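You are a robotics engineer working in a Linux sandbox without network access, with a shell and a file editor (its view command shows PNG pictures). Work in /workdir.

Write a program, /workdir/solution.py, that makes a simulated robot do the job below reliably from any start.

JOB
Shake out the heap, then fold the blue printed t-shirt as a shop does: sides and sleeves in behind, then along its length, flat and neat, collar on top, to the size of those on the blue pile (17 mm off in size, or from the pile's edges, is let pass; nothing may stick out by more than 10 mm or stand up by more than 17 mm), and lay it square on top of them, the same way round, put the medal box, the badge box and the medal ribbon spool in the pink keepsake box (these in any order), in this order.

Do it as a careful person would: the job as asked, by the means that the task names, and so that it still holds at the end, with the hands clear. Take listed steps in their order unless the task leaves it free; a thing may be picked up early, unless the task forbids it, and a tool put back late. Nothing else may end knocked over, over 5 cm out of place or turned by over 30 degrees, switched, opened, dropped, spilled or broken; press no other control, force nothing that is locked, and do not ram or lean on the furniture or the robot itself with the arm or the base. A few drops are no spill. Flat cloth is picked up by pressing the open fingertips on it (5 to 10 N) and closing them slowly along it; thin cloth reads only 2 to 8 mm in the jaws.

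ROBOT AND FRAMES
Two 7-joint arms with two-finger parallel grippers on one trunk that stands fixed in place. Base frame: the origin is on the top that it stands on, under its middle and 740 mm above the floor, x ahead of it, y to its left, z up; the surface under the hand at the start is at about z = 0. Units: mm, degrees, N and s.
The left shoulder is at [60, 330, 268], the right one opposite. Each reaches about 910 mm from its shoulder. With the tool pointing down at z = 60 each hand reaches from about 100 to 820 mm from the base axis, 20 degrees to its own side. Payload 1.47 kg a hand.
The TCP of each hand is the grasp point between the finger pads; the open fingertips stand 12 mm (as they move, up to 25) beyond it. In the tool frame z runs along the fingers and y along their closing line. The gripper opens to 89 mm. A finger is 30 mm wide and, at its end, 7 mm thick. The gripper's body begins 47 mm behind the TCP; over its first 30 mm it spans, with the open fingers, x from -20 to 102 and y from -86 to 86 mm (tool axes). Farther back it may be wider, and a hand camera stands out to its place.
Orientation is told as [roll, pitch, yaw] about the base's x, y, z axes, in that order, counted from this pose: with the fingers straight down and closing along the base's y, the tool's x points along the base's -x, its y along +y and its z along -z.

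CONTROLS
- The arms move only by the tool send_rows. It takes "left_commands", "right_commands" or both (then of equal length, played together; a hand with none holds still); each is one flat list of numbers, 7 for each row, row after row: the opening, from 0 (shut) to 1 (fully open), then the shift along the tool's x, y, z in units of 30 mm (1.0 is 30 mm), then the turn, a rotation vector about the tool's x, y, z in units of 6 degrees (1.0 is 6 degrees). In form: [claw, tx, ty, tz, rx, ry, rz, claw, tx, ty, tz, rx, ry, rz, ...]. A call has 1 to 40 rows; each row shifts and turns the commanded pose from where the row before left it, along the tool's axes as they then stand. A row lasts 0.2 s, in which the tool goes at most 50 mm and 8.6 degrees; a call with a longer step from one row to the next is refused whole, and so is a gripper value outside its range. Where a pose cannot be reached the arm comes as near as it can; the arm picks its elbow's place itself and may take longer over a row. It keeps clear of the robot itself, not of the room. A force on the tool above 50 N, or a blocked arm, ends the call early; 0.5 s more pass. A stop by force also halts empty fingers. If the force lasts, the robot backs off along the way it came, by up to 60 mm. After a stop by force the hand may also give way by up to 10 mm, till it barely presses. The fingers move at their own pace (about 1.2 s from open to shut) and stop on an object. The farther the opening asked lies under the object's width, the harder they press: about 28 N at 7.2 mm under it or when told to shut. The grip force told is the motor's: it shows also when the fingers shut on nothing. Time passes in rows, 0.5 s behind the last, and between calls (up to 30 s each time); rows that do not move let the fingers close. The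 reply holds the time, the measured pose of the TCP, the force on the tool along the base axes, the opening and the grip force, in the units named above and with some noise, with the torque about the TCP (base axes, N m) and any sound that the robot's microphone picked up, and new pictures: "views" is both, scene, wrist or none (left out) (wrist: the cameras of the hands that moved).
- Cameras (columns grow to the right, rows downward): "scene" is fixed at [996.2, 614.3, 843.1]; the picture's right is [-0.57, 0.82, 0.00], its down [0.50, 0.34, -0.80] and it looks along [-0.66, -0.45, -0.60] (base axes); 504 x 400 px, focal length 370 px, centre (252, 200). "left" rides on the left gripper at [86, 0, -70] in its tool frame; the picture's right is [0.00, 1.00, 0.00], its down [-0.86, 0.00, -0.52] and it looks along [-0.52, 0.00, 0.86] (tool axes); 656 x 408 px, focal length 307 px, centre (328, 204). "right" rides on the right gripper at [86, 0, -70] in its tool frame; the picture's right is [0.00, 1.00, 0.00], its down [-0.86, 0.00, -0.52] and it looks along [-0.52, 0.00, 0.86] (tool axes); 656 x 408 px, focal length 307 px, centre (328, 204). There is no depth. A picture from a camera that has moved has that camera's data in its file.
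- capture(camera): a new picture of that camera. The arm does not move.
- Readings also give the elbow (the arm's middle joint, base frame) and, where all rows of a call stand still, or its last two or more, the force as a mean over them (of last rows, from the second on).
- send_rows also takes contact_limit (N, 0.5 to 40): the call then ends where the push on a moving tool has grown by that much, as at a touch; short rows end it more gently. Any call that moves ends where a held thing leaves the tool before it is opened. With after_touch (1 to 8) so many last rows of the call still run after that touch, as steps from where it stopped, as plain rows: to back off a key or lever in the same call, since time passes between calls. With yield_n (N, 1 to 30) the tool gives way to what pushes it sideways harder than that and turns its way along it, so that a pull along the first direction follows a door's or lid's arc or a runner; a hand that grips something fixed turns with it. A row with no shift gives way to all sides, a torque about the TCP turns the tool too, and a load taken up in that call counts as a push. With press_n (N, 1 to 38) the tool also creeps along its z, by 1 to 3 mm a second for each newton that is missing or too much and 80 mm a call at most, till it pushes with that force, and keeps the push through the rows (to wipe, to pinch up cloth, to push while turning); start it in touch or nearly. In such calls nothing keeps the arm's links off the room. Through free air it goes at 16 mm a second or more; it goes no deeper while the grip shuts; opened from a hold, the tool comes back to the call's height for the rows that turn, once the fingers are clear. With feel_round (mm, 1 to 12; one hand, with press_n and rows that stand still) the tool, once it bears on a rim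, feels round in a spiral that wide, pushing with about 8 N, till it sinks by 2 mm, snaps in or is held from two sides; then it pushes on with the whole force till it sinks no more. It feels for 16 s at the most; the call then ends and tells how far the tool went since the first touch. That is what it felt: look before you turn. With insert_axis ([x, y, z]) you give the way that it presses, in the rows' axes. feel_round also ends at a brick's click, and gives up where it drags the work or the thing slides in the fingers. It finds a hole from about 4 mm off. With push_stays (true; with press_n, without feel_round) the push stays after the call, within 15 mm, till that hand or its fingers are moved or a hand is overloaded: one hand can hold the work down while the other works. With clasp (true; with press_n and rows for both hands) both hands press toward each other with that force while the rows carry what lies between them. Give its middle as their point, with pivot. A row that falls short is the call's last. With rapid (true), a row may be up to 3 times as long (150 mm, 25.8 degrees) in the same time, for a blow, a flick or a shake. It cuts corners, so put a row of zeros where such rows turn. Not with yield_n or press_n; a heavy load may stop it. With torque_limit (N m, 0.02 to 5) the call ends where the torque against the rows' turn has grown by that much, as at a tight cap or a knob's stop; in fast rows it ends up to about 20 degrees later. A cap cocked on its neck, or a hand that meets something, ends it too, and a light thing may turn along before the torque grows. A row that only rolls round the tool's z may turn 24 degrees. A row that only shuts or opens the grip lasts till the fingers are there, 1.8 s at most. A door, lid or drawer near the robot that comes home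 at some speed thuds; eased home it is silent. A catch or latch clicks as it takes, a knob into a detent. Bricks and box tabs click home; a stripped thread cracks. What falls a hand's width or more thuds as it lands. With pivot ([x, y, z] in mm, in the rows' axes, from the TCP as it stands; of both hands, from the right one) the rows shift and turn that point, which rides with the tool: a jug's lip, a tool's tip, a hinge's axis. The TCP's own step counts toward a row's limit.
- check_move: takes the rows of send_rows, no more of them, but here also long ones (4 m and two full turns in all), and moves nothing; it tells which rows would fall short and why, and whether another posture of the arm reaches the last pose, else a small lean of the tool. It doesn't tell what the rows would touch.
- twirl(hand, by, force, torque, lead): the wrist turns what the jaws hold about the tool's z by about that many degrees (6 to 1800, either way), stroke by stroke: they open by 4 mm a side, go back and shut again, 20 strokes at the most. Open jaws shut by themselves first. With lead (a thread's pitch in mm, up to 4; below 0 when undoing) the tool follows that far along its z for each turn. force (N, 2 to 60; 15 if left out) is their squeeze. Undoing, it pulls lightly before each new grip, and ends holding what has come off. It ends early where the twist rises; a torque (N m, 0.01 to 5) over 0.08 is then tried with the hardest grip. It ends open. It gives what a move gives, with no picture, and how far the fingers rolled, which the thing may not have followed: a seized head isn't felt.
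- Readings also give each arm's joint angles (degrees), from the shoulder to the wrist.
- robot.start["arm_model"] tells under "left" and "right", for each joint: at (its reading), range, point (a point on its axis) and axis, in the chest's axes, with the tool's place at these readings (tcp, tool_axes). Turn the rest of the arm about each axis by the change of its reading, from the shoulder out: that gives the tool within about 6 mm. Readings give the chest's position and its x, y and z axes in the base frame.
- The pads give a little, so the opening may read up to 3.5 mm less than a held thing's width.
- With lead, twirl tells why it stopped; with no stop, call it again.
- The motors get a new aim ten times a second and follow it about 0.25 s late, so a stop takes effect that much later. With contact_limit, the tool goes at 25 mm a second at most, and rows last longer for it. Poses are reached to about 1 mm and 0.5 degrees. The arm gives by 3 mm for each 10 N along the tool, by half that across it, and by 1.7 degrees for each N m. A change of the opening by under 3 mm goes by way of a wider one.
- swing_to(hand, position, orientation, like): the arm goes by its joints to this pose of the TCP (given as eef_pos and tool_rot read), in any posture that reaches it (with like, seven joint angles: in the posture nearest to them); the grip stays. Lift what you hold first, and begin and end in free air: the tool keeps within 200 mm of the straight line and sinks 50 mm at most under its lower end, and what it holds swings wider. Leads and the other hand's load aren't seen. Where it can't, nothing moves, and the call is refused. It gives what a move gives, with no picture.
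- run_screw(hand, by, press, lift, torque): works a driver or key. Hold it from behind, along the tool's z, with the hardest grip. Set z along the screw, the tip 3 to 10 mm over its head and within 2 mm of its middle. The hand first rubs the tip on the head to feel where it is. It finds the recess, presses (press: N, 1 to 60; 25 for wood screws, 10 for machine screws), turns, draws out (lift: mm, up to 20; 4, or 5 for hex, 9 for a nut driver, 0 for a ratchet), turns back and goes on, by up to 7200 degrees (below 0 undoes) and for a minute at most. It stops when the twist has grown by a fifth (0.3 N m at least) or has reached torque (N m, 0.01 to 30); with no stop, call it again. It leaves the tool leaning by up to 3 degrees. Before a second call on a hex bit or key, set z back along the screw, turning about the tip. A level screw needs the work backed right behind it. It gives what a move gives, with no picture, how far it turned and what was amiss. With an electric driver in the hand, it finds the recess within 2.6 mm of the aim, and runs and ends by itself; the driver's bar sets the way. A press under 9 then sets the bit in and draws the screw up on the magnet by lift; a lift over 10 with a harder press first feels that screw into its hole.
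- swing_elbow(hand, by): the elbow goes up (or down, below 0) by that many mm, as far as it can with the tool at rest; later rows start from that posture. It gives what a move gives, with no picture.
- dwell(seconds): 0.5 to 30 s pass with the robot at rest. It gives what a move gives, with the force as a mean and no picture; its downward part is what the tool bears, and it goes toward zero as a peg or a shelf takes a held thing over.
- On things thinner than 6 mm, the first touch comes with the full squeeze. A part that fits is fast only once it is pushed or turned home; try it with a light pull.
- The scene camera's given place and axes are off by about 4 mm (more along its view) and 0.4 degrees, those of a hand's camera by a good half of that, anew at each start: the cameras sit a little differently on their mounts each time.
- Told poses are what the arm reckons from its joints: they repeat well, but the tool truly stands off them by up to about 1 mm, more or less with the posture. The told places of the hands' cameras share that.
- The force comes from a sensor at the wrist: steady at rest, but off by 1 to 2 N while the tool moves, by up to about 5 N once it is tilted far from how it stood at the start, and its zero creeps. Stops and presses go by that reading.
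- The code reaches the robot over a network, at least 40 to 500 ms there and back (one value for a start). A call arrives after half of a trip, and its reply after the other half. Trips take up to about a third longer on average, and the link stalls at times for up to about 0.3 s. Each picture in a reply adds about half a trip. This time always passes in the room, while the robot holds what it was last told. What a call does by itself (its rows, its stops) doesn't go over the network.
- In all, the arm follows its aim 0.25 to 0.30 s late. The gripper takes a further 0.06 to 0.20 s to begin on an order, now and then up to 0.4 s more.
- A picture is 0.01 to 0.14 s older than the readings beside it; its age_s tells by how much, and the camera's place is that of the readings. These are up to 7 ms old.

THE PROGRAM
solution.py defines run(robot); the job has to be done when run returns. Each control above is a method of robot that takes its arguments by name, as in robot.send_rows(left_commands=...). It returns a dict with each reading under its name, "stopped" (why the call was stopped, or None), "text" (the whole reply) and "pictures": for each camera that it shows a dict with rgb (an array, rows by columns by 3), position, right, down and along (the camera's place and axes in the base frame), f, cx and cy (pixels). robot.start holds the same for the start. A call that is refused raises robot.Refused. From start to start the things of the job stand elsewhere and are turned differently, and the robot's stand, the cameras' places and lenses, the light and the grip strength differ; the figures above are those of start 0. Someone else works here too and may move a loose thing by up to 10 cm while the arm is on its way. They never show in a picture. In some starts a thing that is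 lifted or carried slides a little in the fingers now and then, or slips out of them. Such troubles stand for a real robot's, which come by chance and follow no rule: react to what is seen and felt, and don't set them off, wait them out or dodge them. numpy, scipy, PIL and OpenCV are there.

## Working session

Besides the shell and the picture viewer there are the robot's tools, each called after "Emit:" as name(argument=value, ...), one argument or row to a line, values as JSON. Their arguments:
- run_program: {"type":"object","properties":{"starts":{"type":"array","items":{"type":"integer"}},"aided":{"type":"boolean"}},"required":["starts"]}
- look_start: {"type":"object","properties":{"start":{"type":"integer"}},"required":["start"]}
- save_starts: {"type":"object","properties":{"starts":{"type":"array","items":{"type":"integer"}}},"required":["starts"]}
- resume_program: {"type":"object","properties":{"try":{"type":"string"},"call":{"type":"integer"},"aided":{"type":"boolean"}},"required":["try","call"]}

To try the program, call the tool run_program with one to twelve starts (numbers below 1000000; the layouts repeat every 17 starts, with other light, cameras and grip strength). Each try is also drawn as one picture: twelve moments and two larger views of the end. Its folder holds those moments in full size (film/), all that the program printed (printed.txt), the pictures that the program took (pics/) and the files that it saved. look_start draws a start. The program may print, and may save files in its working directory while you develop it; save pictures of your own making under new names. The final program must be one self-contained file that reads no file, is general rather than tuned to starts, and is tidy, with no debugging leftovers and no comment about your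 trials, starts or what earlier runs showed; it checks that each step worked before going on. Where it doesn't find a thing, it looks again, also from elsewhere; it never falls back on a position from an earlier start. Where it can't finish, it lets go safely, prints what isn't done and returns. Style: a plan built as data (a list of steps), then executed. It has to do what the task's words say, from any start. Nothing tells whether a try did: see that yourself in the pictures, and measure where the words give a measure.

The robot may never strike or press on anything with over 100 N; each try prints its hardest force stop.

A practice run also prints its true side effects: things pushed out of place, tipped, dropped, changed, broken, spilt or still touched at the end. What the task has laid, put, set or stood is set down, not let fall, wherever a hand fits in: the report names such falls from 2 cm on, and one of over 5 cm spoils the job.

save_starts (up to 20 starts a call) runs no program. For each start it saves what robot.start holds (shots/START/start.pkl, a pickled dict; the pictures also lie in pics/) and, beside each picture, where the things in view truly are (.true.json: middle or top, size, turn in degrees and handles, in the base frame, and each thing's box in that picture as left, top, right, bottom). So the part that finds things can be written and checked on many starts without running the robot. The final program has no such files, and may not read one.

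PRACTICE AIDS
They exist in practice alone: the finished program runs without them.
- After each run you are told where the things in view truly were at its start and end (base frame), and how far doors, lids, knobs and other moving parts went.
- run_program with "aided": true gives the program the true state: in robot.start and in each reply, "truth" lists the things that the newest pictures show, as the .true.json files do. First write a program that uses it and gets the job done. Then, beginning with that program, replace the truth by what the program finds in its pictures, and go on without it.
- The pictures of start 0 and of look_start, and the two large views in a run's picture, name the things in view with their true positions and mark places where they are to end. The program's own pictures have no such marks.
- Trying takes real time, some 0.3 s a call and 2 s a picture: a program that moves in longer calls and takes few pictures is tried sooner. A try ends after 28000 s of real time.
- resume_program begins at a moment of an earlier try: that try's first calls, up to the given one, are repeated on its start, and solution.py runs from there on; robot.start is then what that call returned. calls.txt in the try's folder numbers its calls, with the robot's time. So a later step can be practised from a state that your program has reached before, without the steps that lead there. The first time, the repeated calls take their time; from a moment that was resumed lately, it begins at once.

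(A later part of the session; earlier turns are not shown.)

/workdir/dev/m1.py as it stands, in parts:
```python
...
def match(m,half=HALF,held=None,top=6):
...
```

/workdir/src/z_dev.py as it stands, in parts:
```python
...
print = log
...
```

View /workdir/dev/v.png

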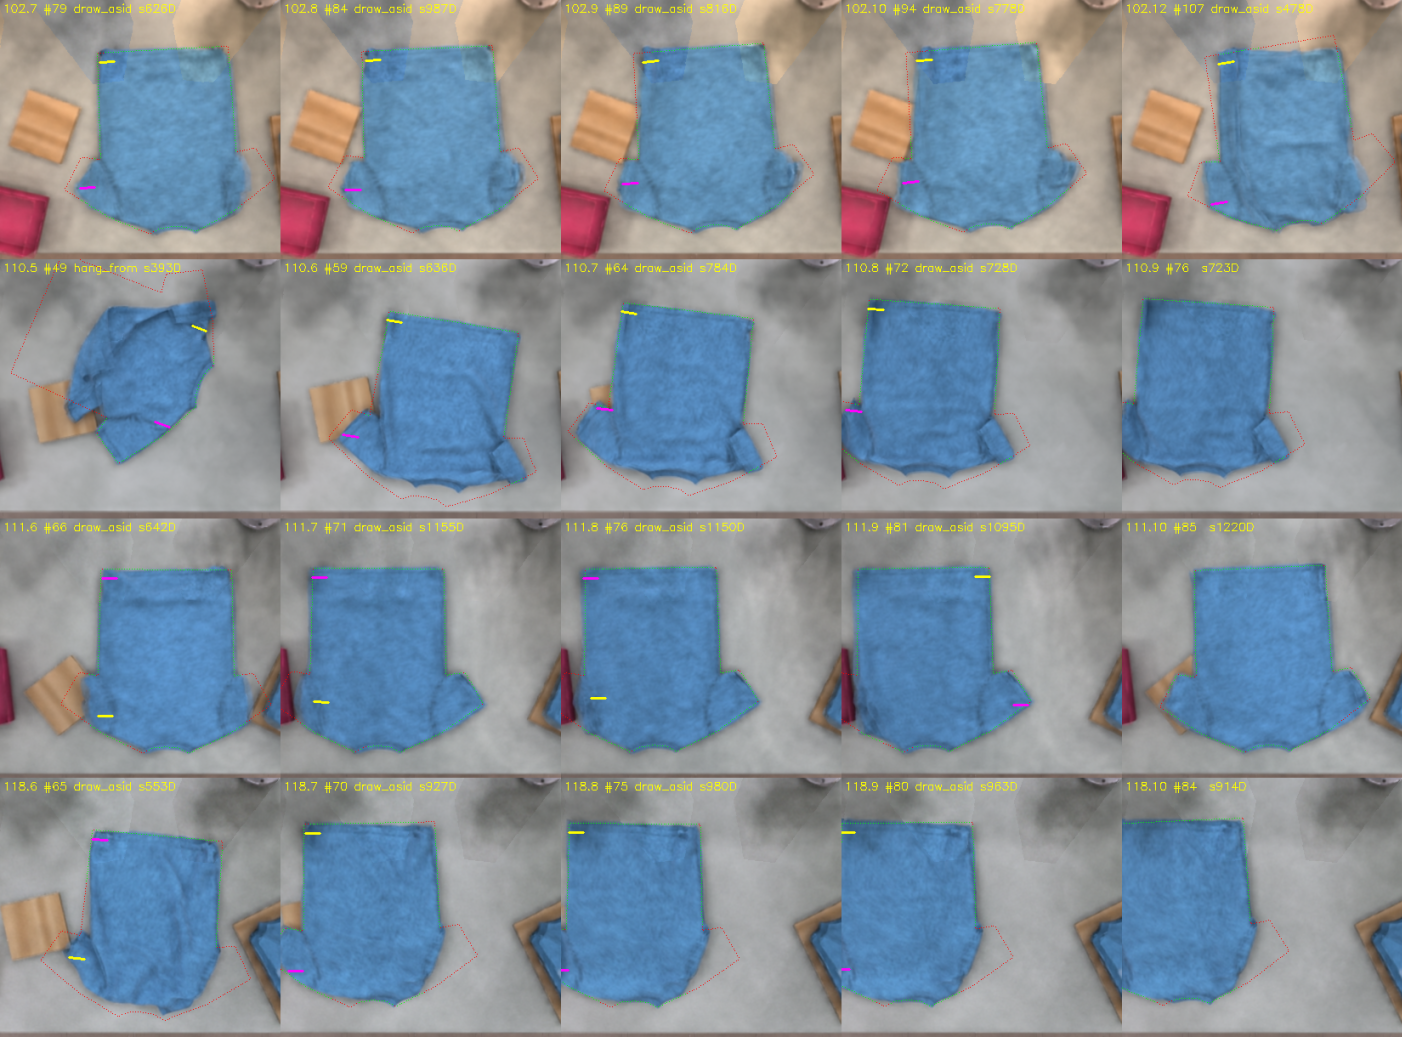

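```bash
cd /workdir; for s in 103 105 107 108 112 113 115 116; do echo "== $s"; grep -v "^  #" runs/024_start$s/log.txt | awk '/^STEP shake/{p=1} /^STEP fold the other/{p=0} p' | grep -E "^(LOOK|LIE|PINCH)" | python3 -c "
import sys,re
out=[]
for l in sys.stdin:
    if l.startswith('LOOK'): out.append('\n  '+l.split()[1]+' a'+str(int(l.split()[5])//1000))
    elif l.startswith('LIE'):
        m=re.match(r'LIE \[\((-?\d+), (-?\d+)\).*?\] \[(-?\d+),(-?\d+)\] (\w+) beyond (\d+) neck (\S+) hem (\S+) ext (.*)',l); e=eval(m[9])
        out.append(f' s{m[1]} {m[2]}deg y{m[4]} {m[5]} nk{m[7]} sh{e[0]} sl{e[1]}' if int(m[1])>400 else f' s{m[1]}')
    else:
        own=re.findall(r'own (\S+)',l); out.append(' '+l.split()[1]+(' v'+'/'.join(str(eval(o)[1]) for o in own) if 'from' in l else ''))
print(''.join(out).replace(', ',','))
" | awk 'NR>3'; done
```

```text
== 103
  3 a48 s236 hang_from v60/54
  4 a94 s391 hang_from v34/117
  5 a115 s660 -91deg y120 down nk0 sh[0,0] sl[209,191] hang_from v415/404
  6 a137 s702 -89deg y92 down nk[[51,0],[-45,2]] sh[177,173] sl[203,178] draw_aside
  7 a140 s1126 -87deg y-63 down nk[[42,-3],[-58,6]] sh[191,171] sl[189,244] draw_aside
  8 a146 s1162 -87deg y71 down nk[[49,-1],[-50,6]] sh[181,182] sl[242,229]
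  9 a146 s1171 -87deg y70 down nk[[48,-1],[-51,6]] sh[179,181] sl[241,230] fold_side
== 105
  3 a93 s599 -96deg y101 up nk0 sh[0,0] sl[154,203] hang_from v406/414
  4 a125 s547 91deg y114 down nk[[43,-6],[-54,-4]] sh[136,171] sl[193,189] hang_from v52/52
  5 a132 s682 91deg y108 down nk[[44,2],[-56,6]] sh[142,162] sl[192,210] draw_aside
  6 a140 s1099 90deg y-29 down nk[[55,1],[-51,4]] sh[172,176] sl[239,213] draw_aside
  7 a141 s1056 93deg y75 down nk[[41,-1],[-61,6]] sh[187,172] sl[227,242]
  8 a141 s1057 93deg y75 down nk[[41,-1],[-61,7]] sh[187,172] sl[227,242] fold_side
== 107
  3 a103 s566 49deg y-55 up nk[[56,-5],[-50,-3]] sh[172,168] sl[242,227] hang_from v54/57
  4 a101 s620 50deg y-66 up nk[[52,1],[-54,7]] sh[177,194] sl[243,209] hang_from v51/62
  5 a115 s454 -96deg y113 down nk0 sh[0,130] sl[196,235] hang_from v121/414
  6 a118 s447 -163deg y288 down nk[[62,2],[-45,1]] sh[182,173] sl[236,231] hang_from v49/52
  7 a137 s686 -92deg y119 down nk[[71,-2],[-35,-2]] sh[186,159] sl[218,208] draw_aside
  8 a141 s1088 -92deg y19 down nk[[53,-5],[-53,3]] sh[184,170] sl[217,238] draw_aside
  9 a144 s1206 -93deg y104 down nk[[57,1],[-49,3]] sh[183,175] sl[243,227]
  10 a143 s1206 -93deg y104 down nk[[57,1],[-49,3]] sh[185,175] sl[242,227] fold_side
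== 108
  3 a101 s622 -91deg y91 down nk0 sh[0,0] sl[250,207] hang_from v406/414
  4 a135 s651 -91deg y119 up nk[[53,-2],[-54,-1]] sh[180,174] sl[195,186] hang_from v54/40
  5 a131 s560 85deg y40 down nk[[72,5],[-30,11]] sh[167,151] sl[220,172] draw_aside
  6 a138 s1111 86deg y-122 down nk[[50,0],[-53,5]] sh[179,171] sl[243,190] draw_aside
  7 a144 s1080 84deg y14 down nk[[59,5],[-47,4]] sh[179,177] sl[241,224]
  8 a144 s1077 84deg y15 down nk[[59,5],[-47,4]] sh[179,178] sl[241,224] fold_side
== 112
  3 a60 s288 hang_from v414/404
  4 a99 s337 hang_from v159/24
  5 a103 s595 72deg y27 down nk0 sh[0,0] sl[71,238] hang_from v409/122
  6 a131 s447 17deg y-127 down nk[[55,3],[-52,2]] sh[183,174] sl[225,237] hang_from v46/46
  7 a137 s708 90deg y74 down nk[[46,-6],[-57,-8]] sh[168,165] sl[218,175] draw_aside
  8 a142 s919 90deg y-126 down nk[[52,0],[-52,-8]] sh[186,157] sl[239,185] draw_aside
  9 a147 s1055 90deg y22 down nk[[45,0],[-58,-2]] sh[203,173] sl[233,242]
  10 a148 s1078 90deg y21 down nk[[46,-1],[-57,-2]] sh[204,174] sl[234,241] fold_side
== 113
  3 a94 s488 -85deg y121 down nk0 sh[0,0] sl[262,4] hang_from v410/411
  4 a130 s560 -83deg y77 down nk[[26,-13],[-58,-4]] sh[149,163] sl[161,242] draw_aside
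  5 a136 s1011 -88deg y-70 down nk[[56,1],[-47,4]] sh[168,151] sl[177,240] draw_aside
  6 a137 s1053 -89deg y-107 down nk[[52,3],[-48,3]] sh[173,154] sl[176,242] draw_aside
  7 a144 s1134 -90deg y53 down nk[[56,0],[-44,11]] sh[177,161] sl[244,232]
  8 a144 s1138 -90deg y53 down nk[[56,0],[-44,11]] sh[177,160] sl[244,232] fold_side
  10 a106 s624 -91deg y58 down nk[[60,-4],[-41,5]] sh[180,76] sl[243,81] hang_from v409/416
  11 a102 s380 hang_from v61/45
  12 a121 s449 -85deg y64 down nk[[21,-3],[-79,13]] sh[154,148] sl[190,154] draw_aside
  13 a123 s671 -91deg y-35 down nk[[60,-3],[-45,6]] sh[189,110] sl[237,122] draw_aside
  14 a124 s690 -92deg y-121 down nk[[28,-2],[-75,7]] sh[173,140] sl[200,148] draw_aside
  15 a125 s669 -92deg y-118 down nk[[45,-4],[-60,5]] sh[192,127] sl[203,133] draw_aside
  16 a124 s673 -92deg y-134 down nk[[40,-4],[-63,6]] sh[189,131] sl[184,135]
  17 a124 s676 -92deg y-134 down nk[[40,-4],[-63,6]] sh[189,131] sl[184,135] fold_side
== 115
  3 a62 s246 hang_by_tip
  4 a44 hang_by_tip
  5 a73 s306 hang_from v411/409
  6 a126 s490 -83deg y83 up nk[[33,-8],[-71,-1]] sh[134,171] sl[155,185] hang_from v62/37
  7 a132 s555 91deg y114 down nk[[29,-1],[-72,1]] sh[135,179] sl[177,238] draw_aside
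  8 a140 s946 89deg y-53 down nk[[54,12],[-49,6]] sh[159,176] sl[243,220] draw_aside
  9 a142 s1153 90deg y56 down nk[[47,11],[-56,8]] sh[161,169] sl[235,239]
  10 a142 s1151 90deg y58 down nk[[45,12],[-58,9]] sh[161,171] sl[234,240] fold_side
== 116
  3 a94 s541 -93deg y108 down nk0 sh[0,0] sl[190,168] hang_from v411/402
  4 a127 s621 -86deg y83 up nk[[47,2],[-55,-4]] sh[165,174] sl[175,183] hang_from v49/55
  5 a131 s563 88deg y93 down nk[[65,-4],[-32,-2]] sh[163,140] sl[199,183] draw_aside
  6 a135 s994 91deg y-67 down nk[[58,1],[-44,1]] sh[176,150] sl[243,186] draw_aside
  7 a139 s1005 91deg y65 down nk[[60,2],[-41,5]] sh[184,146] sl[238,187] draw_aside
  8 a138 s1100 91deg y-53 down nk[[60,1],[-41,1]] sh[182,149] sl[243,191] draw_aside
  9 a140 s977 93deg y79 down nk[[59,0],[-42,4]] sh[190,147] sl[230,191]
  10 a140 s994 93deg y79 down nk[[57,-1],[-44,4]] sh[191,148] sl[230,191] fold_side
```

```bash
cd /workdir && ls src dev runs && wc -l src/*.py && cat build.sh && cat src/g_plan.py
```

```text
dev:
a.png
b.png
base.py
c.png
cat.py
e1.py
e10.py
e11.py
e2.py
e3.py
e4.py
e5.py
e6.py
e7.py
e8.py
e9.py
full.py
g.py
hm.py
k1.py
k2.py
kin.py
ld.py
m1.py
m2.py
m3.py
m9.sh
m_left0.png
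m_left1.png
m_right0.png
m_right1.png
m_scene0.png
m_scene1.png
mock.py
mont.py
outl.py
plan.py
pol.py
raw.py
syn
synth.py
t.py
t1.py
t10.py
t11.py
t12.py
t2.py
t3.py
t4.py
t5.py
t6.py
t7.py
tab.py
tops.py
tops2.py
tv.py
v.png
v1.png
v2.png
vs.py
x1.py
x2.py
x3.py
x4.py
x5.py
zoom.py

runs:
002_start1
003_start0
004_start4
004_start5
004_start7
004_start8
005_start0
005_start13
005_start14
005_start3
005_start5
005_start7
005_start8
006_start0
006_start13
006_start14
006_start3
006_start5
006_start8
007_start0
007_start1
007_start11
007_start13
007_start14
007_start15
007_start3
007_start4
008_start0
008_start1
008_start10
008_start9
009_start1
010_start0
010_start1
010_start10
010_start12
010_start14
010_start2
010_start3
010_start4
010_start5
010_start7
010_start8
011_start4
012_start3
013_start4
014_start4
015_start4
016_start4
017_start4
018_start4
019_start4
020_start4
021_start4
022_start4
023_start4
024_start102
024_start103
024_start105
024_start107
024_start108
024_start110
024_start111
024_start112
024_start113
024_start115
024_start116
024_start118
025_start4
026_start4

src:
a_rig.py
b_see.py
c_shirt.py
d_job.py
e_open.py
f_fold.py
g_plan.py
z_dev.py
  322 src/a_rig.py
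  142 src/b_see.py
  202 src/c_shirt.py
  217 src/d_job.py
  339 src/e_open.py
  183 src/f_fold.py
   72 src/g_plan.py
  130 src/z_dev.py
 1607 total
#!/bin/sh
# build.sh [dev script]: with no argument the final program
cd /workdir
if [ $# -eq 0 ]; then cat src/[a-g]_*.py > solution.py; else cat src/[a-g]_*.py src/z_dev.py "$@" > solution.py; fi
python3 -m py_compile solution.py

    # ------------------------------------------------------------ starting over and ending

    def take_off_pile(self):
        """Lifts a badly laid shirt off the pile, for a fresh start."""
        arms = self.arms
        ways = self.pinch_poses("left", self.pile.at - 40j * self.pile.way, self.pile.way, 45, 60.0, PILE_TOP + 2)
        spot = min(ways, key=lambda way: way[0])[1]
        self.pinch({"left": spot})
        arms.move({"left": reach("left", spot.at, 520.0, spot.spin)}, {"left": reach("left", complex(540, LANE), 520.0, spot.spin)})
        self.put_down()

    def shake_out(self):
        if self.on_pile:
            self.on_pile = False
            self.take_off_pile()
        self.open_out()

    def check_box(self):
        picture = self.find_box()
        for name in KEEPSAKES:
            thing = self.spot(name, picture) or self.search(name)
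            if self.box.distance(thing.at) > 0:
                self.put_in_box(name)

    def withdraw(self):
        self.arms.go_to({hand: self.aside(hand) for hand in HANDS})

    def let_go_safely(self):
        for action in (self.release_keepsake if self.arms.width("right") > 15 else self.put_down, self.put_down, self.withdraw):
            try:
                action()
            except Trouble as trouble:
                print(f"letting go: {trouble}")


# A step that fails is followed by the step `back_to`, or else by itself, `tries` times at the most.
Step = namedtuple("Step", "name action arguments back_to tries", defaults=((), None, 3))
SHAKE_OUT = "shake the shirt out and lay it flat"
PLAN = [
    Step("find the pile and the keepsake box", Job.survey),
    *[Step(f"stand the {name} out of the shirt's way", Job.set_aside, (name,)) for name in KEEPSAKES],
    Step(SHAKE_OUT, Job.shake_out, tries=2),
    Step("fold one side in", Job.fold_side, ("left",), SHAKE_OUT),
    Step("fold the other side in", Job.fold_side, ("right",), SHAKE_OUT),
    Step("fold the shirt along its length", Job.fold_length, (), SHAKE_OUT),
    Step("lay the shirt on the pile", Job.stack, (), SHAKE_OUT),
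    Step("pat it flat", Job.pat_flat, (), SHAKE_OUT),
    Step("see that it lies square on the pile", Job.look_at_pile, (), SHAKE_OUT),
    *[Step(f"put the {name} in the keepsake box", Job.put_in_box, (name,)) for name in KEEPSAKES],
    Step("see that all three lie in the box", Job.check_box),
    Step("draw the hands back", Job.withdraw),
]


def run(robot):
    job, names = Job(robot), [step.name for step in PLAN]
    failures, index = dict.fromkeys(names, 0), 0
    while index < len(PLAN):
        step = PLAN[index]
        try:
            step.action(job, *step.arguments)
            index += 1
        except Trouble as trouble:
            print(f"could not {step.name}: {trouble}")
            job.let_go_safely()
            failures[step.name] += 1
            if failures[step.name] == step.tries:
                print("Not done: " + "; ".join(names[index:]))
                return
            index = names.index(step.back_to or step.name)
    print("The job is done.")
```

```bash
cd /workdir && cat src/e_open.py
```

```text
    # ------------------------------------------------------------ handling cloth

    def level(self, at, facing, gap):
        """The height of what both fingertips would stand on, or None if only one would be on the board."""
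        if not self.board:
            return 0.0
        fingers = self.board.distance(at + facing * (np.arange(-15, 16, 5)[:, None] + 1j * (gap / 2 + 3) * np.array([-1, 0, 1]))).min(0)
        return self.board.top if fingers.max() < -3 else 0.0 if fingers.min() > 6 else None

    def pinch_poses(self, hand, at, closing, slack=30, gap=PINCH_GAP, surface=None, pitch=0.0):
        """(cost, pose) for the ways to pinch here with both fingertips on the same level surface."""
        ways = []
        for cost, pose in stances(hand, at, PINCH_Z, closing, gap, slack, pitch):
            sweep = at + turn(pose.spin) * (np.array([-16, 0, 16])[:, None] + 1j * (gap / 2 + 9) * np.array([-1, 0, 1])).ravel()
            floor = self.level(at, turn(pose.spin), gap) if surface is None else surface
            solids = [self.box, *self.things.values()] + [self.pile] * (surface is None)
            if floor is not None and within(sweep, TABLE).all() and min(solid.distance(sweep).min() for solid in solids) > 18:
                ways.append((cost, pose.but(z=floor + PINCH_Z + 13 * np.sin(np.radians(abs(pose.lean))))))
        return ways

    def approach(self, spots, idle=True):
        others = {hand: self.aside(hand) for hand in HANDS if idle and hand not in spots}
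        near = {hand: pose.but(z=pose.z + 45) for hand, pose in spots.items()}
        for up in (150, 90):
            legs = self.arms.route({**{hand: pose.but(z=pose.z + up) for hand, pose in spots.items()}, **others}) + [near]
            if self.arms.apart(legs, 10.0):
                break
        return legs

    def touch_down(self, spots, idle=True):
        self.arms.travel(lambda: self.approach(spots, idle) + [{**spots, "pace": SLOW}])

    def pinch(self, spots, idle=True, shift=0j, lift=50.0):
        """Presses the fingertips on the cloth and shuts them. With `shift` one finger stands and the other comes to it."""
        arms = self.arms

        def closed_to(share):
            return {hand: pressing(pose.but(at=pose.at + shift * share * pose.gap / 2, gap=pose.gap * (1 - share)))
                    for hand, pose in spots.items()}

        self.touch_down(closed_to(0), idle)
        slowly = [{**closed_to(share), "rows": 2} for share in (0.3, 0.6, 0.92) if shift]
        arms.move(*slowly, closed_to(1), {hand: pose.but(z=pose.z + lift) for hand, pose in closed_to(1).items()}, pace=Pace(30, 8))
        if not all(self.holds(hand) for hand in spots):
            raise Trouble("the fingers shut on nothing")

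    def holds(self, hand):
        return self.arms.now[hand].gap == 0 and self.arms.width(hand) > 0.8

    def release_legs(self, poses, onward, gap=PINCH_GAP):
        """The fingers open while they go on the way the cloth was drawn, so that its edge falls forward."""
        return [{**{hand: pose.but(at=pose.at + by * onward, z=pose.z + up, gap=gap) for hand, pose in poses.items()}, "rows": rows}
                for by, up, rows in ((16, 0, 3), (34, 8, 1), (44, 80, 1))]

    def let_go(self, hands, onward):
        self.arms.move(*self.release_legs(self.arms.shifted(hands), onward))

    def put_down(self):
        """Lays down whatever cloth the hands still hold, and frees them."""
        arms = self.arms
        holding = [hand for hand in HANDS if self.holds(hand)]
        try:
            empty = {hand: self.aside(hand) for hand in HANDS if hand not in holding}
            if empty:
                arms.go_to(empty)
            if holding and max(arms.now[hand].z for hand in holding) > 120:
                middle = np.mean([arms.now[hand].at for hand in holding])
                arms.move(*[{hand: reach(hand, complex(x, LANE) + arms.now[hand].at - middle, z, arms.now[hand].spin)
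                             for hand in holding} for x, z in ((500, 400.0), (320, 40.0))])
        except Trouble as trouble:
            print(f"laying the shirt down: {trouble}")
        for hand in sorted(HANDS, key=lambda hand: SIDE[hand] * arms.now[hand].at.imag):
            free = arms.now[hand].but(gap=max(PINCH_GAP, arms.now[hand].gap))
            crossed = SIDE[hand] * (free.at.imag - LANE) < -100
            if free.z < 130 or free.gap != arms.now[hand].gap:
                with suppress(Trouble):
                    arms.move({hand: free}, *[{hand: moved(hand, free, 130j * SIDE[hand] * crossed, up)} for up in (25, 90)])
        self.trusted = lambda at: at.real > 0

    def shake(self, hands, depth=80.0):
        top, low = self.arms.shifted(hands), self.arms.shifted(hands, up=-depth)
        return [{**leg, "pace": SHAKE} for leg in (low, top, low, top, top)]

    # ------------------------------------------------------------ opening the shirt out

    def pair(self, spots, middle, swing, span, z):
        """Both hands `span` apart about `middle`, turned by `swing` degrees from how they took hold."""
        across = unit(spots["left"].at - spots["right"].at) * turn(swing)
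        return {hand: reach(hand, middle + SIDE[hand] * across * span / 2, z, spots[hand].spin + swing) for hand in HANDS}

    def lift_legs(self, spots):
        left, right = spots["left"].at, spots["right"].at
        swing, middle = wrap(90 - heading(left - right)), (left + right) / 2
        goal = complex(np.clip(middle.real, 400, 470), LANE - 30)
        shares = np.linspace(0, 1, 3 + int(abs(swing) / 30))[1:]
        return swing, goal, [self.pair(spots, middle + (goal - middle) * share, swing * share, abs(left - right) - 8,
                                       150 + (HANG_Z - 150) * share) for share in shares]

    def lay_legs(self, spots, swing, span, lay):
        """The way down onto the table. `lay` is its direction, 1 or -1 along x, and the lane that it keeps to."""
        first, last = LAY_AWAY if lay.real > 0 else LAY_TOWARD
        last -= lay.real * 0.1 * max(0, span - 400)
        lane = min(lay.imag, 285 - span / 2)
        return [self.pair(spots, complex(first + (last - first) * share, lane), swing, span, z)
                for share, z in ((0, HANG_Z - 20), (0.45, 215.0), (0.85, 45.0), (1, 14.0))]

    def hold_for(self, left, right, lay):
        """Poses in which the hands can pinch at these places, lift the cloth and lay it out; None if there are none."""
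        across = 1j * unit(left - right)
        ways = [self.pinch_poses(hand, at, across, 45) for hand, at in zip(HANDS, (left, right))]
        options = sorted(((a + b, {"left": p, "right": q}) for a, p in ways[0][:5] for b, q in ways[1][:5]), key=lambda o: o[0])
        tries = 0
        for _, spots in options:
            if clearance(spots) < 10:
                continue
            swing, _, legs = self.lift_legs(spots)
            legs += self.lay_legs(spots, swing, abs(left - right), lay)
            if any(twist(hand, pose.at, pose.spin) > WRIST_TURN or clearance(leg) < 10 for leg in legs for hand, pose in leg.items()):
                continue
            if self.arms.can(self.approach(spots) + [spots] + legs):
                return spots
            tries += 1
            if tries == 2:
                break
        return None

    def spread(self, spots, lay, taut=False):
        """Lifts what both hands hold, draws it tight, shakes it and draws it down onto the table."""
        arms = self.arms
        swing, middle, lift = self.lift_legs(spots)
        arms.move(*lift, pace=Pace(65, 12))
        span = abs(spots["left"].at - spots["right"].at) - 8
        if not taut:
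            arms.move(self.pair(spots, middle, swing, min(WIDEST, span + 300), HANG_Z), pace=Pace(5, 8), contact_limit=2.5)
            span = abs(arms.now["left"].at - arms.now["right"].at) - 14
            arms.move(self.pair(spots, middle, swing, span, HANG_Z))
        arms.move(*self.shake(HANDS))
        if not all(self.holds(hand) for hand in HANDS):
            raise Trouble("the shirt slipped from a hand")
        arms.move(*self.lay_legs(spots, swing, span + 3, lay))
        end = arms.now["left"].at.real
        self.let_go(HANDS, lay.real)
        self.trusted = lambda at: (end - at.real) * lay.real > 45
        self.draws = 0

    def hang_by_tip(self, cloth):
        """Hangs the cloth from a tip and trails it out; the other hand then takes the far end, and both spread it."""
        arms = self.arms
        worth = cloth.sharpness() + 0.3 * self.trusted(cloth.line) + 0.1 * np.cos(heading(cloth.normals) / 57.3 - self.chance.uniform(0, 7))
        hand, spot = self.tip_pinch(cloth, worth, HANDS)
        other, lane = OTHER[hand], LANE
        self.pinch({hand: spot})
        arms.move({hand: reach(hand, spot.at, 280.0, spot.spin)}, {hand: reach(hand, complex(520, lane), 560.0)}, pace=BRISK)
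        arms.move(*self.shake([hand]), {hand: reach(hand, complex(600, lane), 540.0)}, {hand: reach(hand, complex(430, lane), 310.0)},
                  {hand: reach(hand, complex(230, lane), 60.0), other: self.overhead(complex(500, lane - 190 * SIDE[hand]), 380.0)},
                  pace=Pace(60, 12), views="wrist")
        if not self.holds(hand):
            raise Trouble("the shirt slipped from the hand")
        cloth = self.cloth([arms.pictures()[other]])
        worth = np.abs(cloth.line - arms.now[hand].at) / 100 + cloth.sharpness() - 9 * (cloth.line.real < 380)
        _, tail = self.tip_pinch(cloth, worth, [other], holder=hand)
        self.pinch({other: tail}, idle=False)
        spots = {hand: arms.now[hand], other: tail}
        swing = wrap(90 - heading(spots["left"].at - spots["right"].at))
        self.spread({side: pose.but(spin=-swing) for side, pose in spots.items()}, complex(-1, lane))

    def tip_pinch(self, cloth, worth, hands, holder=None):
        """The hand and the pose for the worthiest point of the outline that can be pinched."""
        worth = worth.copy()
        for _ in range(12):
            tip = cloth.line[np.argmax(worth)]
            inward = cloth.inward(tip)
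            at = tip + (INSET + 2) * inward
            for hand in sorted(hands, key=lambda hand: -SIDE[hand] * (at.imag - 40)):
                for _, pose in self.pinch_poses(hand, at, 1j * inward, 90)[:2]:
                    if abs(pose.lean) < 25 and self.arms.can(self.approach({hand: pose}, holder is None) + [{hand: pose}]):
                        return hand, pose
            worth[np.abs(cloth.line - tip) < 25] = -99
        raise Trouble("no tip of the shirt can be pinched")

    def grip_place(self, cloth, lie, k):
        """Where the k-th grip lies, going by the edge that is really seen there."""
        rim = lie.place(RIM[k])
        return lie.place(GRIPS[k]) + cloth.nearest(rim) - rim

    def pinchable(self, at):
        clear = np.min([solid.distance(at) for solid in (self.box, self.pile, *self.things.values())], 0) > 40
        return clear & within(at, TABLE) & (np.abs(self.board.distance(at)) > 22 if self.board else True)

    def lay_for(self, cloth, lie, left, right):
        """The direction and the lane in which the shirt, held at these places, comes to lie print down."""
        laid = (lie.place(RIM) - (left + right) / 2) * unit(1j / (left - right))
        onward = np.sign(laid.real.mean()) * (1 if cloth.face_up(lie) else -1)
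        laid = -np.conj(laid) if cloth.face_up(lie) else laid
        lanes = np.arange(100.0, 25.0, -5.0)
        room = [self.pile.distance(laid + complex((LAY_AWAY if onward > 0 else LAY_TOWARD)[1], lane)).min() for lane in lanes]
        return complex(onward, lanes[np.argmax(np.minimum(room, -15))])

    def hang_from(self, cloth, lie, places):
        """Spreads the shirt from these two places, if the hands can take them."""
        places = sorted(places, key=lambda at: -at.imag)
        for left, right in (places, places[::-1]):
            lay = self.lay_for(cloth, lie, left, right)
            spots = abs(wrap(heading(left - right) - 90)) < 110 and self.hold_for(left, right, lay)
            if spots:
                self.pinch(spots)
                self.spread(spots, lay, taut=lie.score > 420 or cloth.area > 105000)
                self.flipped = cloth.face_up(lie)
                return True
        return False

    def by_hem(self, cloth, lie):
        free = cloth.bare(lie) & ROOMY & self.pinchable(lie.place(GRIPS)) & (RIM.imag > 395)
        costs = [np.abs(GRIPS - ideal) + 999 * ~free for ideal in (HEM_GRIP, -np.conj(HEM_GRIP))]
        return (cloth.bare(lie)[HEM].mean() > 0.5 and max(cost.min() for cost in costs) < 70
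                and self.hang_from(cloth, lie, [self.grip_place(cloth, lie, np.argmin(cost)) for cost in costs]))

    def by_shoulders(self, cloth, lie):
        own, inside, places = lie.own(cloth.line), cloth.line - INSET * cloth.normals, []
        for side, end in zip((1, -1), cloth.neck(lie) or ()):
            slope = np.abs(heading(side * (own.real - end.real) + 1j * (own.imag - end.imag)) - 30)
            costs = np.abs(np.abs(own - end) - SHOULDER_GRIP + slope) + 999 * ((slope > 40) | ~self.pinchable(inside))
            places += [inside[np.argmin(costs)]] if costs.min() < 35 else []
        return len(places) == 2 and self.hang_from(cloth, lie, places)

    def by_end(self, cloth, lie):
        """Takes the hem's corners or the shoulders, if they lie open; rather the end that was not held last."""
        ways = (self.by_hem, self.by_shoulders) if self.trusted(lie.place(420j)) else (self.by_shoulders, self.by_hem)
        return any(way(cloth, lie) for way in ways)

    def by_edge(self, cloth, lie):
        """Takes two points of the open edge from which the shirt will hang with the least of it doubled."""
        k = np.flatnonzero(cloth.bare(lie) & ROOMY & self.trusted(lie.place(RIM)) & self.pinchable(lie.place(GRIPS)))
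        a, b = (k[index] for index in np.triu_indices(len(k), 1))
        span, along = np.abs(GRIPS[b] - GRIPS[a]), unit(GRIPS[b] - GRIPS[a])
        corners = ((CORNERS - GRIPS[a, None]) / along[:, None]).imag
        doubled = np.minimum(corners.max(1, initial=0), -corners.min(1, initial=0))
        worth = (0.8 * np.minimum(span, 330) - doubled - 0.3 * np.abs(wrap(heading(lie.way * along) - 90, 180))
                 + self.chance.uniform(0, 12, len(a)) - 999 * (span < 150))
        for _ in range(10):
            if len(worth) == 0 or worth.max() < 30:
                break
            best = np.argmax(worth)
            if self.hang_from(cloth, lie, [self.grip_place(cloth, lie, k) for k in (a[best], b[best])]):
                return True
            worth[(np.abs(GRIPS[a] - GRIPS[a[best]]) < 20) & (np.abs(GRIPS[b] - GRIPS[b[best]]) < 20)] = -999
        return False

    def side_hold(self, cloth, lie, side, insets, legs_from):
        """Poses that pinch the sleeve and the hem's corner of one side, and from which `legs_from` them can be played."""
        ends = []
        for heights, inset, bias in ((range(85, 180, 10), insets[0], 0.0), (range(408, 320, -14), insets[1], 0.7)):
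            places = [complex(cloth.extent(lie, side, v) - inset - deeper, v) for v in heights for deeper in (0, 12, 24, 36)]
            places.sort(key=lambda own: -own.real - bias * own.imag)
            ends.append([lie.place(complex(side * own.real, own.imag)) for own in places])
        ends.sort(key=lambda places: places[0].real)

        def first_pose(hand, places, pitch):
            poses = (pose for at in places for _, pose in self.pinch_poses(hand, at, lie.way, 0, pitch=pitch))
            return next((pose for pose in poses if abs(pose.spin) < 90), None)

        def room(spots):
            return min(60, *(clearance({**spots, **leg}) for leg in legs_from(spots))) - 0.3 * sum(abs(p.lean) for p in spots.values())

        options = [{near: first_pose(near, ends[0], pitch), OTHER[near]: first_pose(OTHER[near], ends[1], 0.0)}
                   for near in HANDS for pitch in (0.0, 6.0, 12.0, 18.0)]
        for spots in sorted((spots for spots in options if all(spots.values())), key=room, reverse=True):
            if self.arms.can(self.approach(spots) + [spots] + legs_from(spots)):
                return spots
        raise Trouble("the shirt's side cannot be pinched")

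    def draw_aside(self, cloth, lie, side, distance):
        """Draws the shirt along the table by one side, which unrolls a sleeve that is tucked under on the other."""
        outward = side * lie.way

        def legs_from(spots):
            ways = np.arange(distance, 0, -5.0)[:, None] * outward
            ends = ways + [pose.at for pose in spots.values()]
            room = np.min([solid.distance(ends) for solid in (self.box, self.pile, *self.things.values())], (0, 2))
            way = ways[np.argmax(np.minimum(room, 52)), 0]
            middle = np.mean([pose.at for pose in spots.values()])
            legs = [{hand: moved(hand, pose, way * share + 4 * unit(pose.at - middle), self.floor(pose.at + way) + z - pose.z)
                     for hand, pose in spots.items()} for share, z in ((0.15, 26.0), (0.85, 26.0), (1, 12.0))]
            return legs + self.release_legs(legs[-1], 0.5 * outward)

        spots = self.side_hold(cloth, lie, side, (24.0, INSET), legs_from)
        self.pinch(spots, lift=16.0)
        self.arms.move(*legs_from({hand: pose.but(gap=0.0) for hand, pose in spots.items()}), pace=Pace(25, 8))
        self.trusted = lambda at: at.real > 0
        self.draws, self.flipped = self.draws + 1, False

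    def body_flat(self, cloth, lie):
        neck = cloth.neck(lie)
        return (neck and cloth.hem(lie) - np.mean(neck).imag > (420 if self.flipped else 395) and cloth.area > 110000
                and all(cloth.extent(lie, 1, v) + cloth.extent(lie, -1, v) > 275 for v in (250, 320, 390))
                and len(cloth.flaws(lie)[1]) < 150 and not cloth.face_up(lie) and abs(wrap(heading(lie.way) - 90, 180)) < 20)

    def room_to_left(self, lie):
        """How much farther to the left the flat shirt could lie, and the hands still take its left side."""
        left = np.sign(lie.way.imag)
        grips = lie.place(left * np.array([SLEEVE_TIP.real - 24, HEM_GRIP.real]) + np.array([125j, 408j]))
        shifts = LEFTMOST_LANE[left] - lie.place(MIDDLE).imag - np.arange(0.0, 90.0, 5.0)
        return next((shift for shift in shifts if self.pile.distance(grips + 1j * shift).min() > 50), shifts[-1])

    def unroll_sleeve(self, cloth, lie):
        """Draws the shirt aside if a sleeve is tucked in or has no room. Returns whether it did."""
        left, room = np.sign(lie.way.imag), self.room_to_left(lie)
        short = {side: SLEEVE_TIP.real - cloth.extent(lie, side, 135.0, 45.0) for side in (1, -1)}
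        needed = {side: min(2 * short[side] + 15, 150.0) * (short[side] > 22) for side in short}
        if needed[left] or needed[-left] > max(room, 0) + 15 or room < -15:
            self.draw_aside(cloth, lie, -left, max(needed[left], needed[-left] - room, 15 - room))
        elif needed[-left]:
            self.draw_aside(cloth, lie, left, max(needed[-left], min(room, 70 - lie.place(MIDDLE).imag)))
        else:
            return False
        return True

    def open_out(self, weak=5):
        """Shakes the heap out till the shirt lies flat and print down, its length toward the robot."""
        self.find_board()
        self.folded, self.draws = [], 0
        for _ in range(ROUNDS):
            try:
                cloth = self.look()
                lie = (cloth.lies(self.trusted) or [None])[0]
                if lie and self.body_flat(cloth, lie):
                    if self.draws >= 4 or not self.unroll_sleeve(cloth, lie):
                        self.lie = lie
                        return
                    continue
                weak = 0 if lie and lie.score > 380 else weak + 1
                if not (lie and lie.score > 230 and weak < 5 and (self.by_end(cloth, lie) or self.by_edge(cloth, lie))):
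                    weak = 1
                    self.hang_by_tip(cloth)
            except Trouble as trouble:
                print(f"opening the shirt out: {trouble}")
                self.put_down()
        raise Trouble("the shirt would not lie flat")
```

```bash
cd /workdir && cat src/f_fold.py
```

```text
    # ------------------------------------------------------------ folding

    def arch(self, spots, inward, line, end_z):
        """Legs that carry pinched cloth over a fold line, which goes through the place `line`, and let it go."""
        legs = []
        for angle in np.linspace(0, np.pi, 9)[1:]:
            leg = {}
            for hand, pose in spots.items():
                radius = ((line - pose.at) / inward).real
                z = max(pose.z + 12, ARCH * radius * np.sin(angle) + end_z * angle / np.pi)
                leg[hand] = reach(hand, pose.at + inward * radius * (1 - np.cos(angle)), z, pose.spin, 0.0,
                                  pose.lean - inward * FOLD_LEAN * angle / np.pi)
            legs.append(leg)
        return legs + self.release_legs(legs[-1], 0.6 * inward, 20.0)

    def carry_over(self, held, inward, line, end_z):
        legs = self.arch(held, inward, line, end_z)
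        self.arms.move(*legs[:-3], pace=Pace(30, 8))
        if not all(self.holds(hand) for hand in held):
            raise Trouble("the cloth slipped from a hand")
        self.arms.move(*legs[-3:])

    def fold_side(self, hand):
        """Folds in the side, with its sleeve, that lies toward this hand."""
        cloth = self.look()
        lie = self.lie = cloth.follow(self.lie, (np.abs(RIM.real) < 85) | ~np.isin(np.sign(RIM.real), self.folded))
        if lie.score < 300:
            raise Trouble("the shirt no longer lies flat")
        side = SIDE[hand] * np.sign(lie.way.imag)
        inward, line = -side * lie.way, lie.place(side * FOLD_LINE)
        spots = self.side_hold(cloth, lie, side, (18.0, 8.0), lambda spots: self.arch(spots, inward, line, 14.0))
        self.pinch(spots, shift=inward, lift=12.0)
        held = self.arms.shifted(HANDS, up=-12.0)
        sleeve = min(HANDS, key=lambda hand: lie.own(held[hand].at).imag)
        droop = np.clip(lie.own(held[sleeve].at).imag - SLEEVE_TIP.imag, 0, 18)
        held[sleeve] = held[sleeve].but(at=held[sleeve].at - 1j * lie.way * droop)
        self.carry_over(held, inward, line, 14.0)
        self.folded.append(side)

    def measure(self, cloth, way, length, slack):
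        """Takes the folded shirt as a block that points about this way from its collar, and checks its size and edges."""
        self.packet = cloth.block(way)
        beyond = self.packet.distance(cloth.line).max()
        if max(abs(self.packet.length - length), abs(self.packet.width - PILE_SIZE[1]), beyond) > slack:
            raise Trouble(f"the folded shirt is {self.packet.length:.0f} by {self.packet.width:.0f} mm, and {beyond:.0f} mm stick out")
        return self.packet

    def end_pinch(self, hand, at, closing, gap):
        """The pose that pinches here with the camera on the hand's own side."""
        ways = [pose for _, pose in self.pinch_poses(hand, at, closing, 0, gap, self.floor(at))]
        if not ways:
            raise Trouble("the shirt's end cannot be pinched")
        return min(ways, key=lambda pose: abs(pose.spin - 90 * SIDE[hand]))

    def fold_length(self):
        """Folds the hem up to the shoulders."""
        strip = self.measure(self.look(8.0), 1j * self.lie.way, HEM_CORNER.imag, 30)
        leftward = 1j * strip.way * np.sign(strip.way.real)
        spots = {}
        for hand in HANDS:
            outward = SIDE[hand] * leftward
            pose = self.end_pinch(hand, strip.at + strip.way * (strip.length / 2 - 12) + 64 * outward, strip.way, PINCH_GAP)
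            spots[hand] = pose.but(lean=pose.lean - 6 * outward, z=pose.z + 1)
        self.pinch(spots, shift=-strip.way, lift=12.0)
        self.carry_over(self.arms.shifted(HANDS, up=-12.0), -strip.way, strip.at + strip.way * (LENGTH_LINE - strip.length / 2), 24.0)

    # ------------------------------------------------------------ onto the pile

    def slide(self, first, last, push):
        """Presses the open fingertips of the left hand on the cloth, and slides and turns it from one pose to the other."""
        arms = self.arms
        self.touch_down({"left": pressing(first)})
        arms.move({"rows": 4}, {"left": pressing(last), "rows": 3}, {"rows": 2}, pace=Pace(12, 7), press_n=push)
        arms.move(arms.shifted(["left"], up=90), {"rows": 2})
        arms.take_bearings("left")

    def turn_round(self):
        """Turns the folded shirt on the table till it lies the other way round than the pile, as it is laid over onto it."""
        way = self.packet.way
        for _ in range(4):
            cloth = self.look(10.0)
            packet = self.measure(cloth, way, PILE_SIZE[0], 30)
            swing = heading(-self.pile.way / packet.way)
            if abs(swing) < 32 and abs(packet.way.imag) < 0.4:
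                return cloth
            swing = 1.05 * heading(-1 / packet.way)
            spin = min(wrap(heading(packet.way), 90) + np.arange(-180, 181, 90),
                       key=lambda spin: max(twist("left", packet.at, spin), twist("left", TURNING_PLACE, spin + swing)))
            self.slide(reach("left", packet.at, 12.0, spin, STROKE), reach("left", TURNING_PLACE, 12.0, spin + swing, STROKE), 5.0)
            way = -1
        raise Trouble("the folded shirt would not be turned")

    def take_corners(self):
        """Pinches all layers at both corners of the open end: the outer fingers stand on the table and come to the inner."""
        for deeper in (0.0, 1.0, 2.0):
            cloth = self.turn_round()
            packet, spots, out = self.packet, {}, -self.packet.way
            own = (cloth.line - packet.at) / out
            depth = min(80.0, max(cloth.hem_step(packet, CORNER_HOLD * side) for side in (1, -1)) + HEM_HOLD + 4 * deeper)
            for hand in HANDS:
                across = CORNER_HOLD * SIDE[hand]
                edge = np.median(own.real[(own.real > 0) & (np.abs(own.imag - across) < 14)]) - 3
                gap = np.clip(edge - packet.length / 2 + depth, 40, 84)
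                pose = self.end_pinch(hand, packet.at + out * complex(edge - gap / 2, across), out, gap)
                spots[hand] = pose.but(lean=out * complex(-np.degrees(5 / gap), CORNER_LEAN[hand]),
                                       z=self.floor(pose.at) + 2.5 - deeper + abs(CORNER_LEAN[hand]) / 5)
            self.pinch(spots, shift=-out, lift=20.0)
            if min(self.arms.width(hand) for hand in HANDS) > ALL_LAYERS or deeper == 2:
                return
            self.arms.move(*self.collar_release(self.arms.shifted(HANDS, up=-10.0), out))

    def collar_release(self, poses, onward):
        return [{**{hand: pose.but(at=pose.at + by * onward, z=pose.z + up, gap=30.0) for hand, pose in poses.items()}, "rows": rows}
                for by, up, rows in ((14, 0, 3), (64, 0, 3), (76, 8, 1), (80, 80, 1))]

    def stack_legs(self, held):
        """The ways up from the table, along it, over to the pile, through a little swing and down onto the pile."""
        pile, packet = self.pile, self.packet
        middle, out = (held["left"].at + held["right"].at) / 2, -packet.way
        hang = packet.length / 2 + ((middle - packet.at) / out).real
        high = hang + 35

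        def pair(at, z, way, pitch):
            return {hand: slanted(hand, at + (pose.at - middle) * way / out, z, way, CORNER_LEAN[hand], pitch) for hand, pose in held.items()}

        places = pile.at + pile.way * np.arange(100, 45, -1)
        right = places + (held["right"].at - middle) * pile.way / out
        far = places[np.argmin(np.maximum(np.abs(right - SHOULDER["right"]), LONGEST_REACH))]
        lift = [pair(middle - out * hang * back, z, out, 0.0) for back, z in ((0.12, 0.5 * hang), (0.45, 0.9 * hang), (0.5, high))]
        trail = [pair(complex(x, TURNING_PLACE.imag), z, 1, pitch)
                 for x, z, pitch in ((640, high, 20.0), (615, 0.8 * hang, 25.0), (500, 0.4 * hang, 30.0), (400, 35.0, 30.0), (350, 25.0, 20.0))]
        lifted, ready = complex(440, TURNING_PLACE.imag), far - 110 * pile.way
        carry = [pair(lifted - back, z, 1, 30.0) for back, z in ((80, 0.5 * hang), (30, hang), (0, PILE_TOP + high))]
        carry += [pair(lifted + (ready - lifted) * share, PILE_TOP + high, pile.way ** share, 30 + 10 * share) for share in (0.3, 0.6)]
        poised = pair(far, PILE_TOP + high, pile.way, 40.0)
        swing = [{hand: pose.but(at=pose.at - back * pile.way, z=PILE_TOP + z) for hand, pose in poised.items()}
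                 for back, z in ((110, high), (0, high), (15, 0.78 * hang), (60, 0.62 * hang))]
        end = pile.at + pile.way * (FOLD_LANDS - hang)
        down = [pair(end + (far - end) * back, PILE_TOP + z, pile.way, pitch) for back, z, pitch in ((0.25, 45, 30.0), (0, 18, 20.0))]
        return lift, trail, carry + [swing[0], {"rows": 4}], swing[1:], down

    def stack(self):
        """Lifts the folded shirt by its open end and trails it straight, then swings the fold out and draws it onto the pile."""
        arms = self.arms
        self.pile = self.find_pile(self.views({"left": self.pile.at - 30}, 400.0)["left"]) or self.pile
        self.take_corners()
        lift, trail, carry, swing, down = self.stack_legs(arms.shifted(HANDS))
        arms.move(*lift, *trail, *carry, pace=Pace(30, 8))
        if not all(self.holds(hand) for hand in HANDS):
            raise Trouble("the folded shirt slipped from a hand")
        self.on_pile = True
        arms.move(*[{**leg, "pace": SHAKE} for leg in swing], *down, pace=SLOW)
        arms.move(*self.collar_release(down[-1], -self.pile.way))

    def look_at_pile(self):
        """The shirt on the pile, and the middle of its lettering from the pile's. Views from two corners hide the pile under it."""
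        pile = self.pile
        self.arms.go_to({"right": self.aside("right")})
        pictures = [self.views({"left": pile.at - 50 + pile.way * corner}, 230.0)["left"] for corner in (75 - 90j, -65 + 90j)]
        cloth = Cloth(pictures, pile.distance(GRID) < 90, PILE_TOP + 12)
        self.packet = cloth.block(pile.way)
        return cloth, cloth.lettering(self.packet)

    def draw_taut(self):
        """Draws the shirt's front, which lies slack, till the collar lies over the collars below."""
        pile = self.pile
        for _ in range(3):
            cloth, letters = self.look_at_pile()
            off = (letters - pile.at) / pile.way - (LETTERING - PILE_SIZE[0] / 2)
            if off.real < 5:
                return
            first = reach("left", letters - 42 * pile.way, PILE_TOP + 14, heading(pile.way), STROKE)
            self.slide(first, first.but(at=first.at - pile.way * complex(off.real, np.clip(off.imag, -8, 8))), 4.0)

    def pat_flat(self):
        packet = self.pile
        places = [packet.at + packet.way * complex(along, across * sign) for along, sign in zip(np.linspace(92, -78, 6), (1, -1) * 3)
                  for across in (28, -28)]
        pats = [pressing(reach("left", at, PILE_TOP + 8, heading(packet.way), STROKE)) for at in places]
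        self.touch_down({"left": pats[0]})
        self.arms.move(*[{"left": pat.but(z=pat.z + up), "rows": rows} for pat in pats for up, rows in ((36, 2), (0, 2), (0, 1), (36, 1))][3:],
                       {"left": pats[-1].but(z=PILE_TOP + 90)})
```

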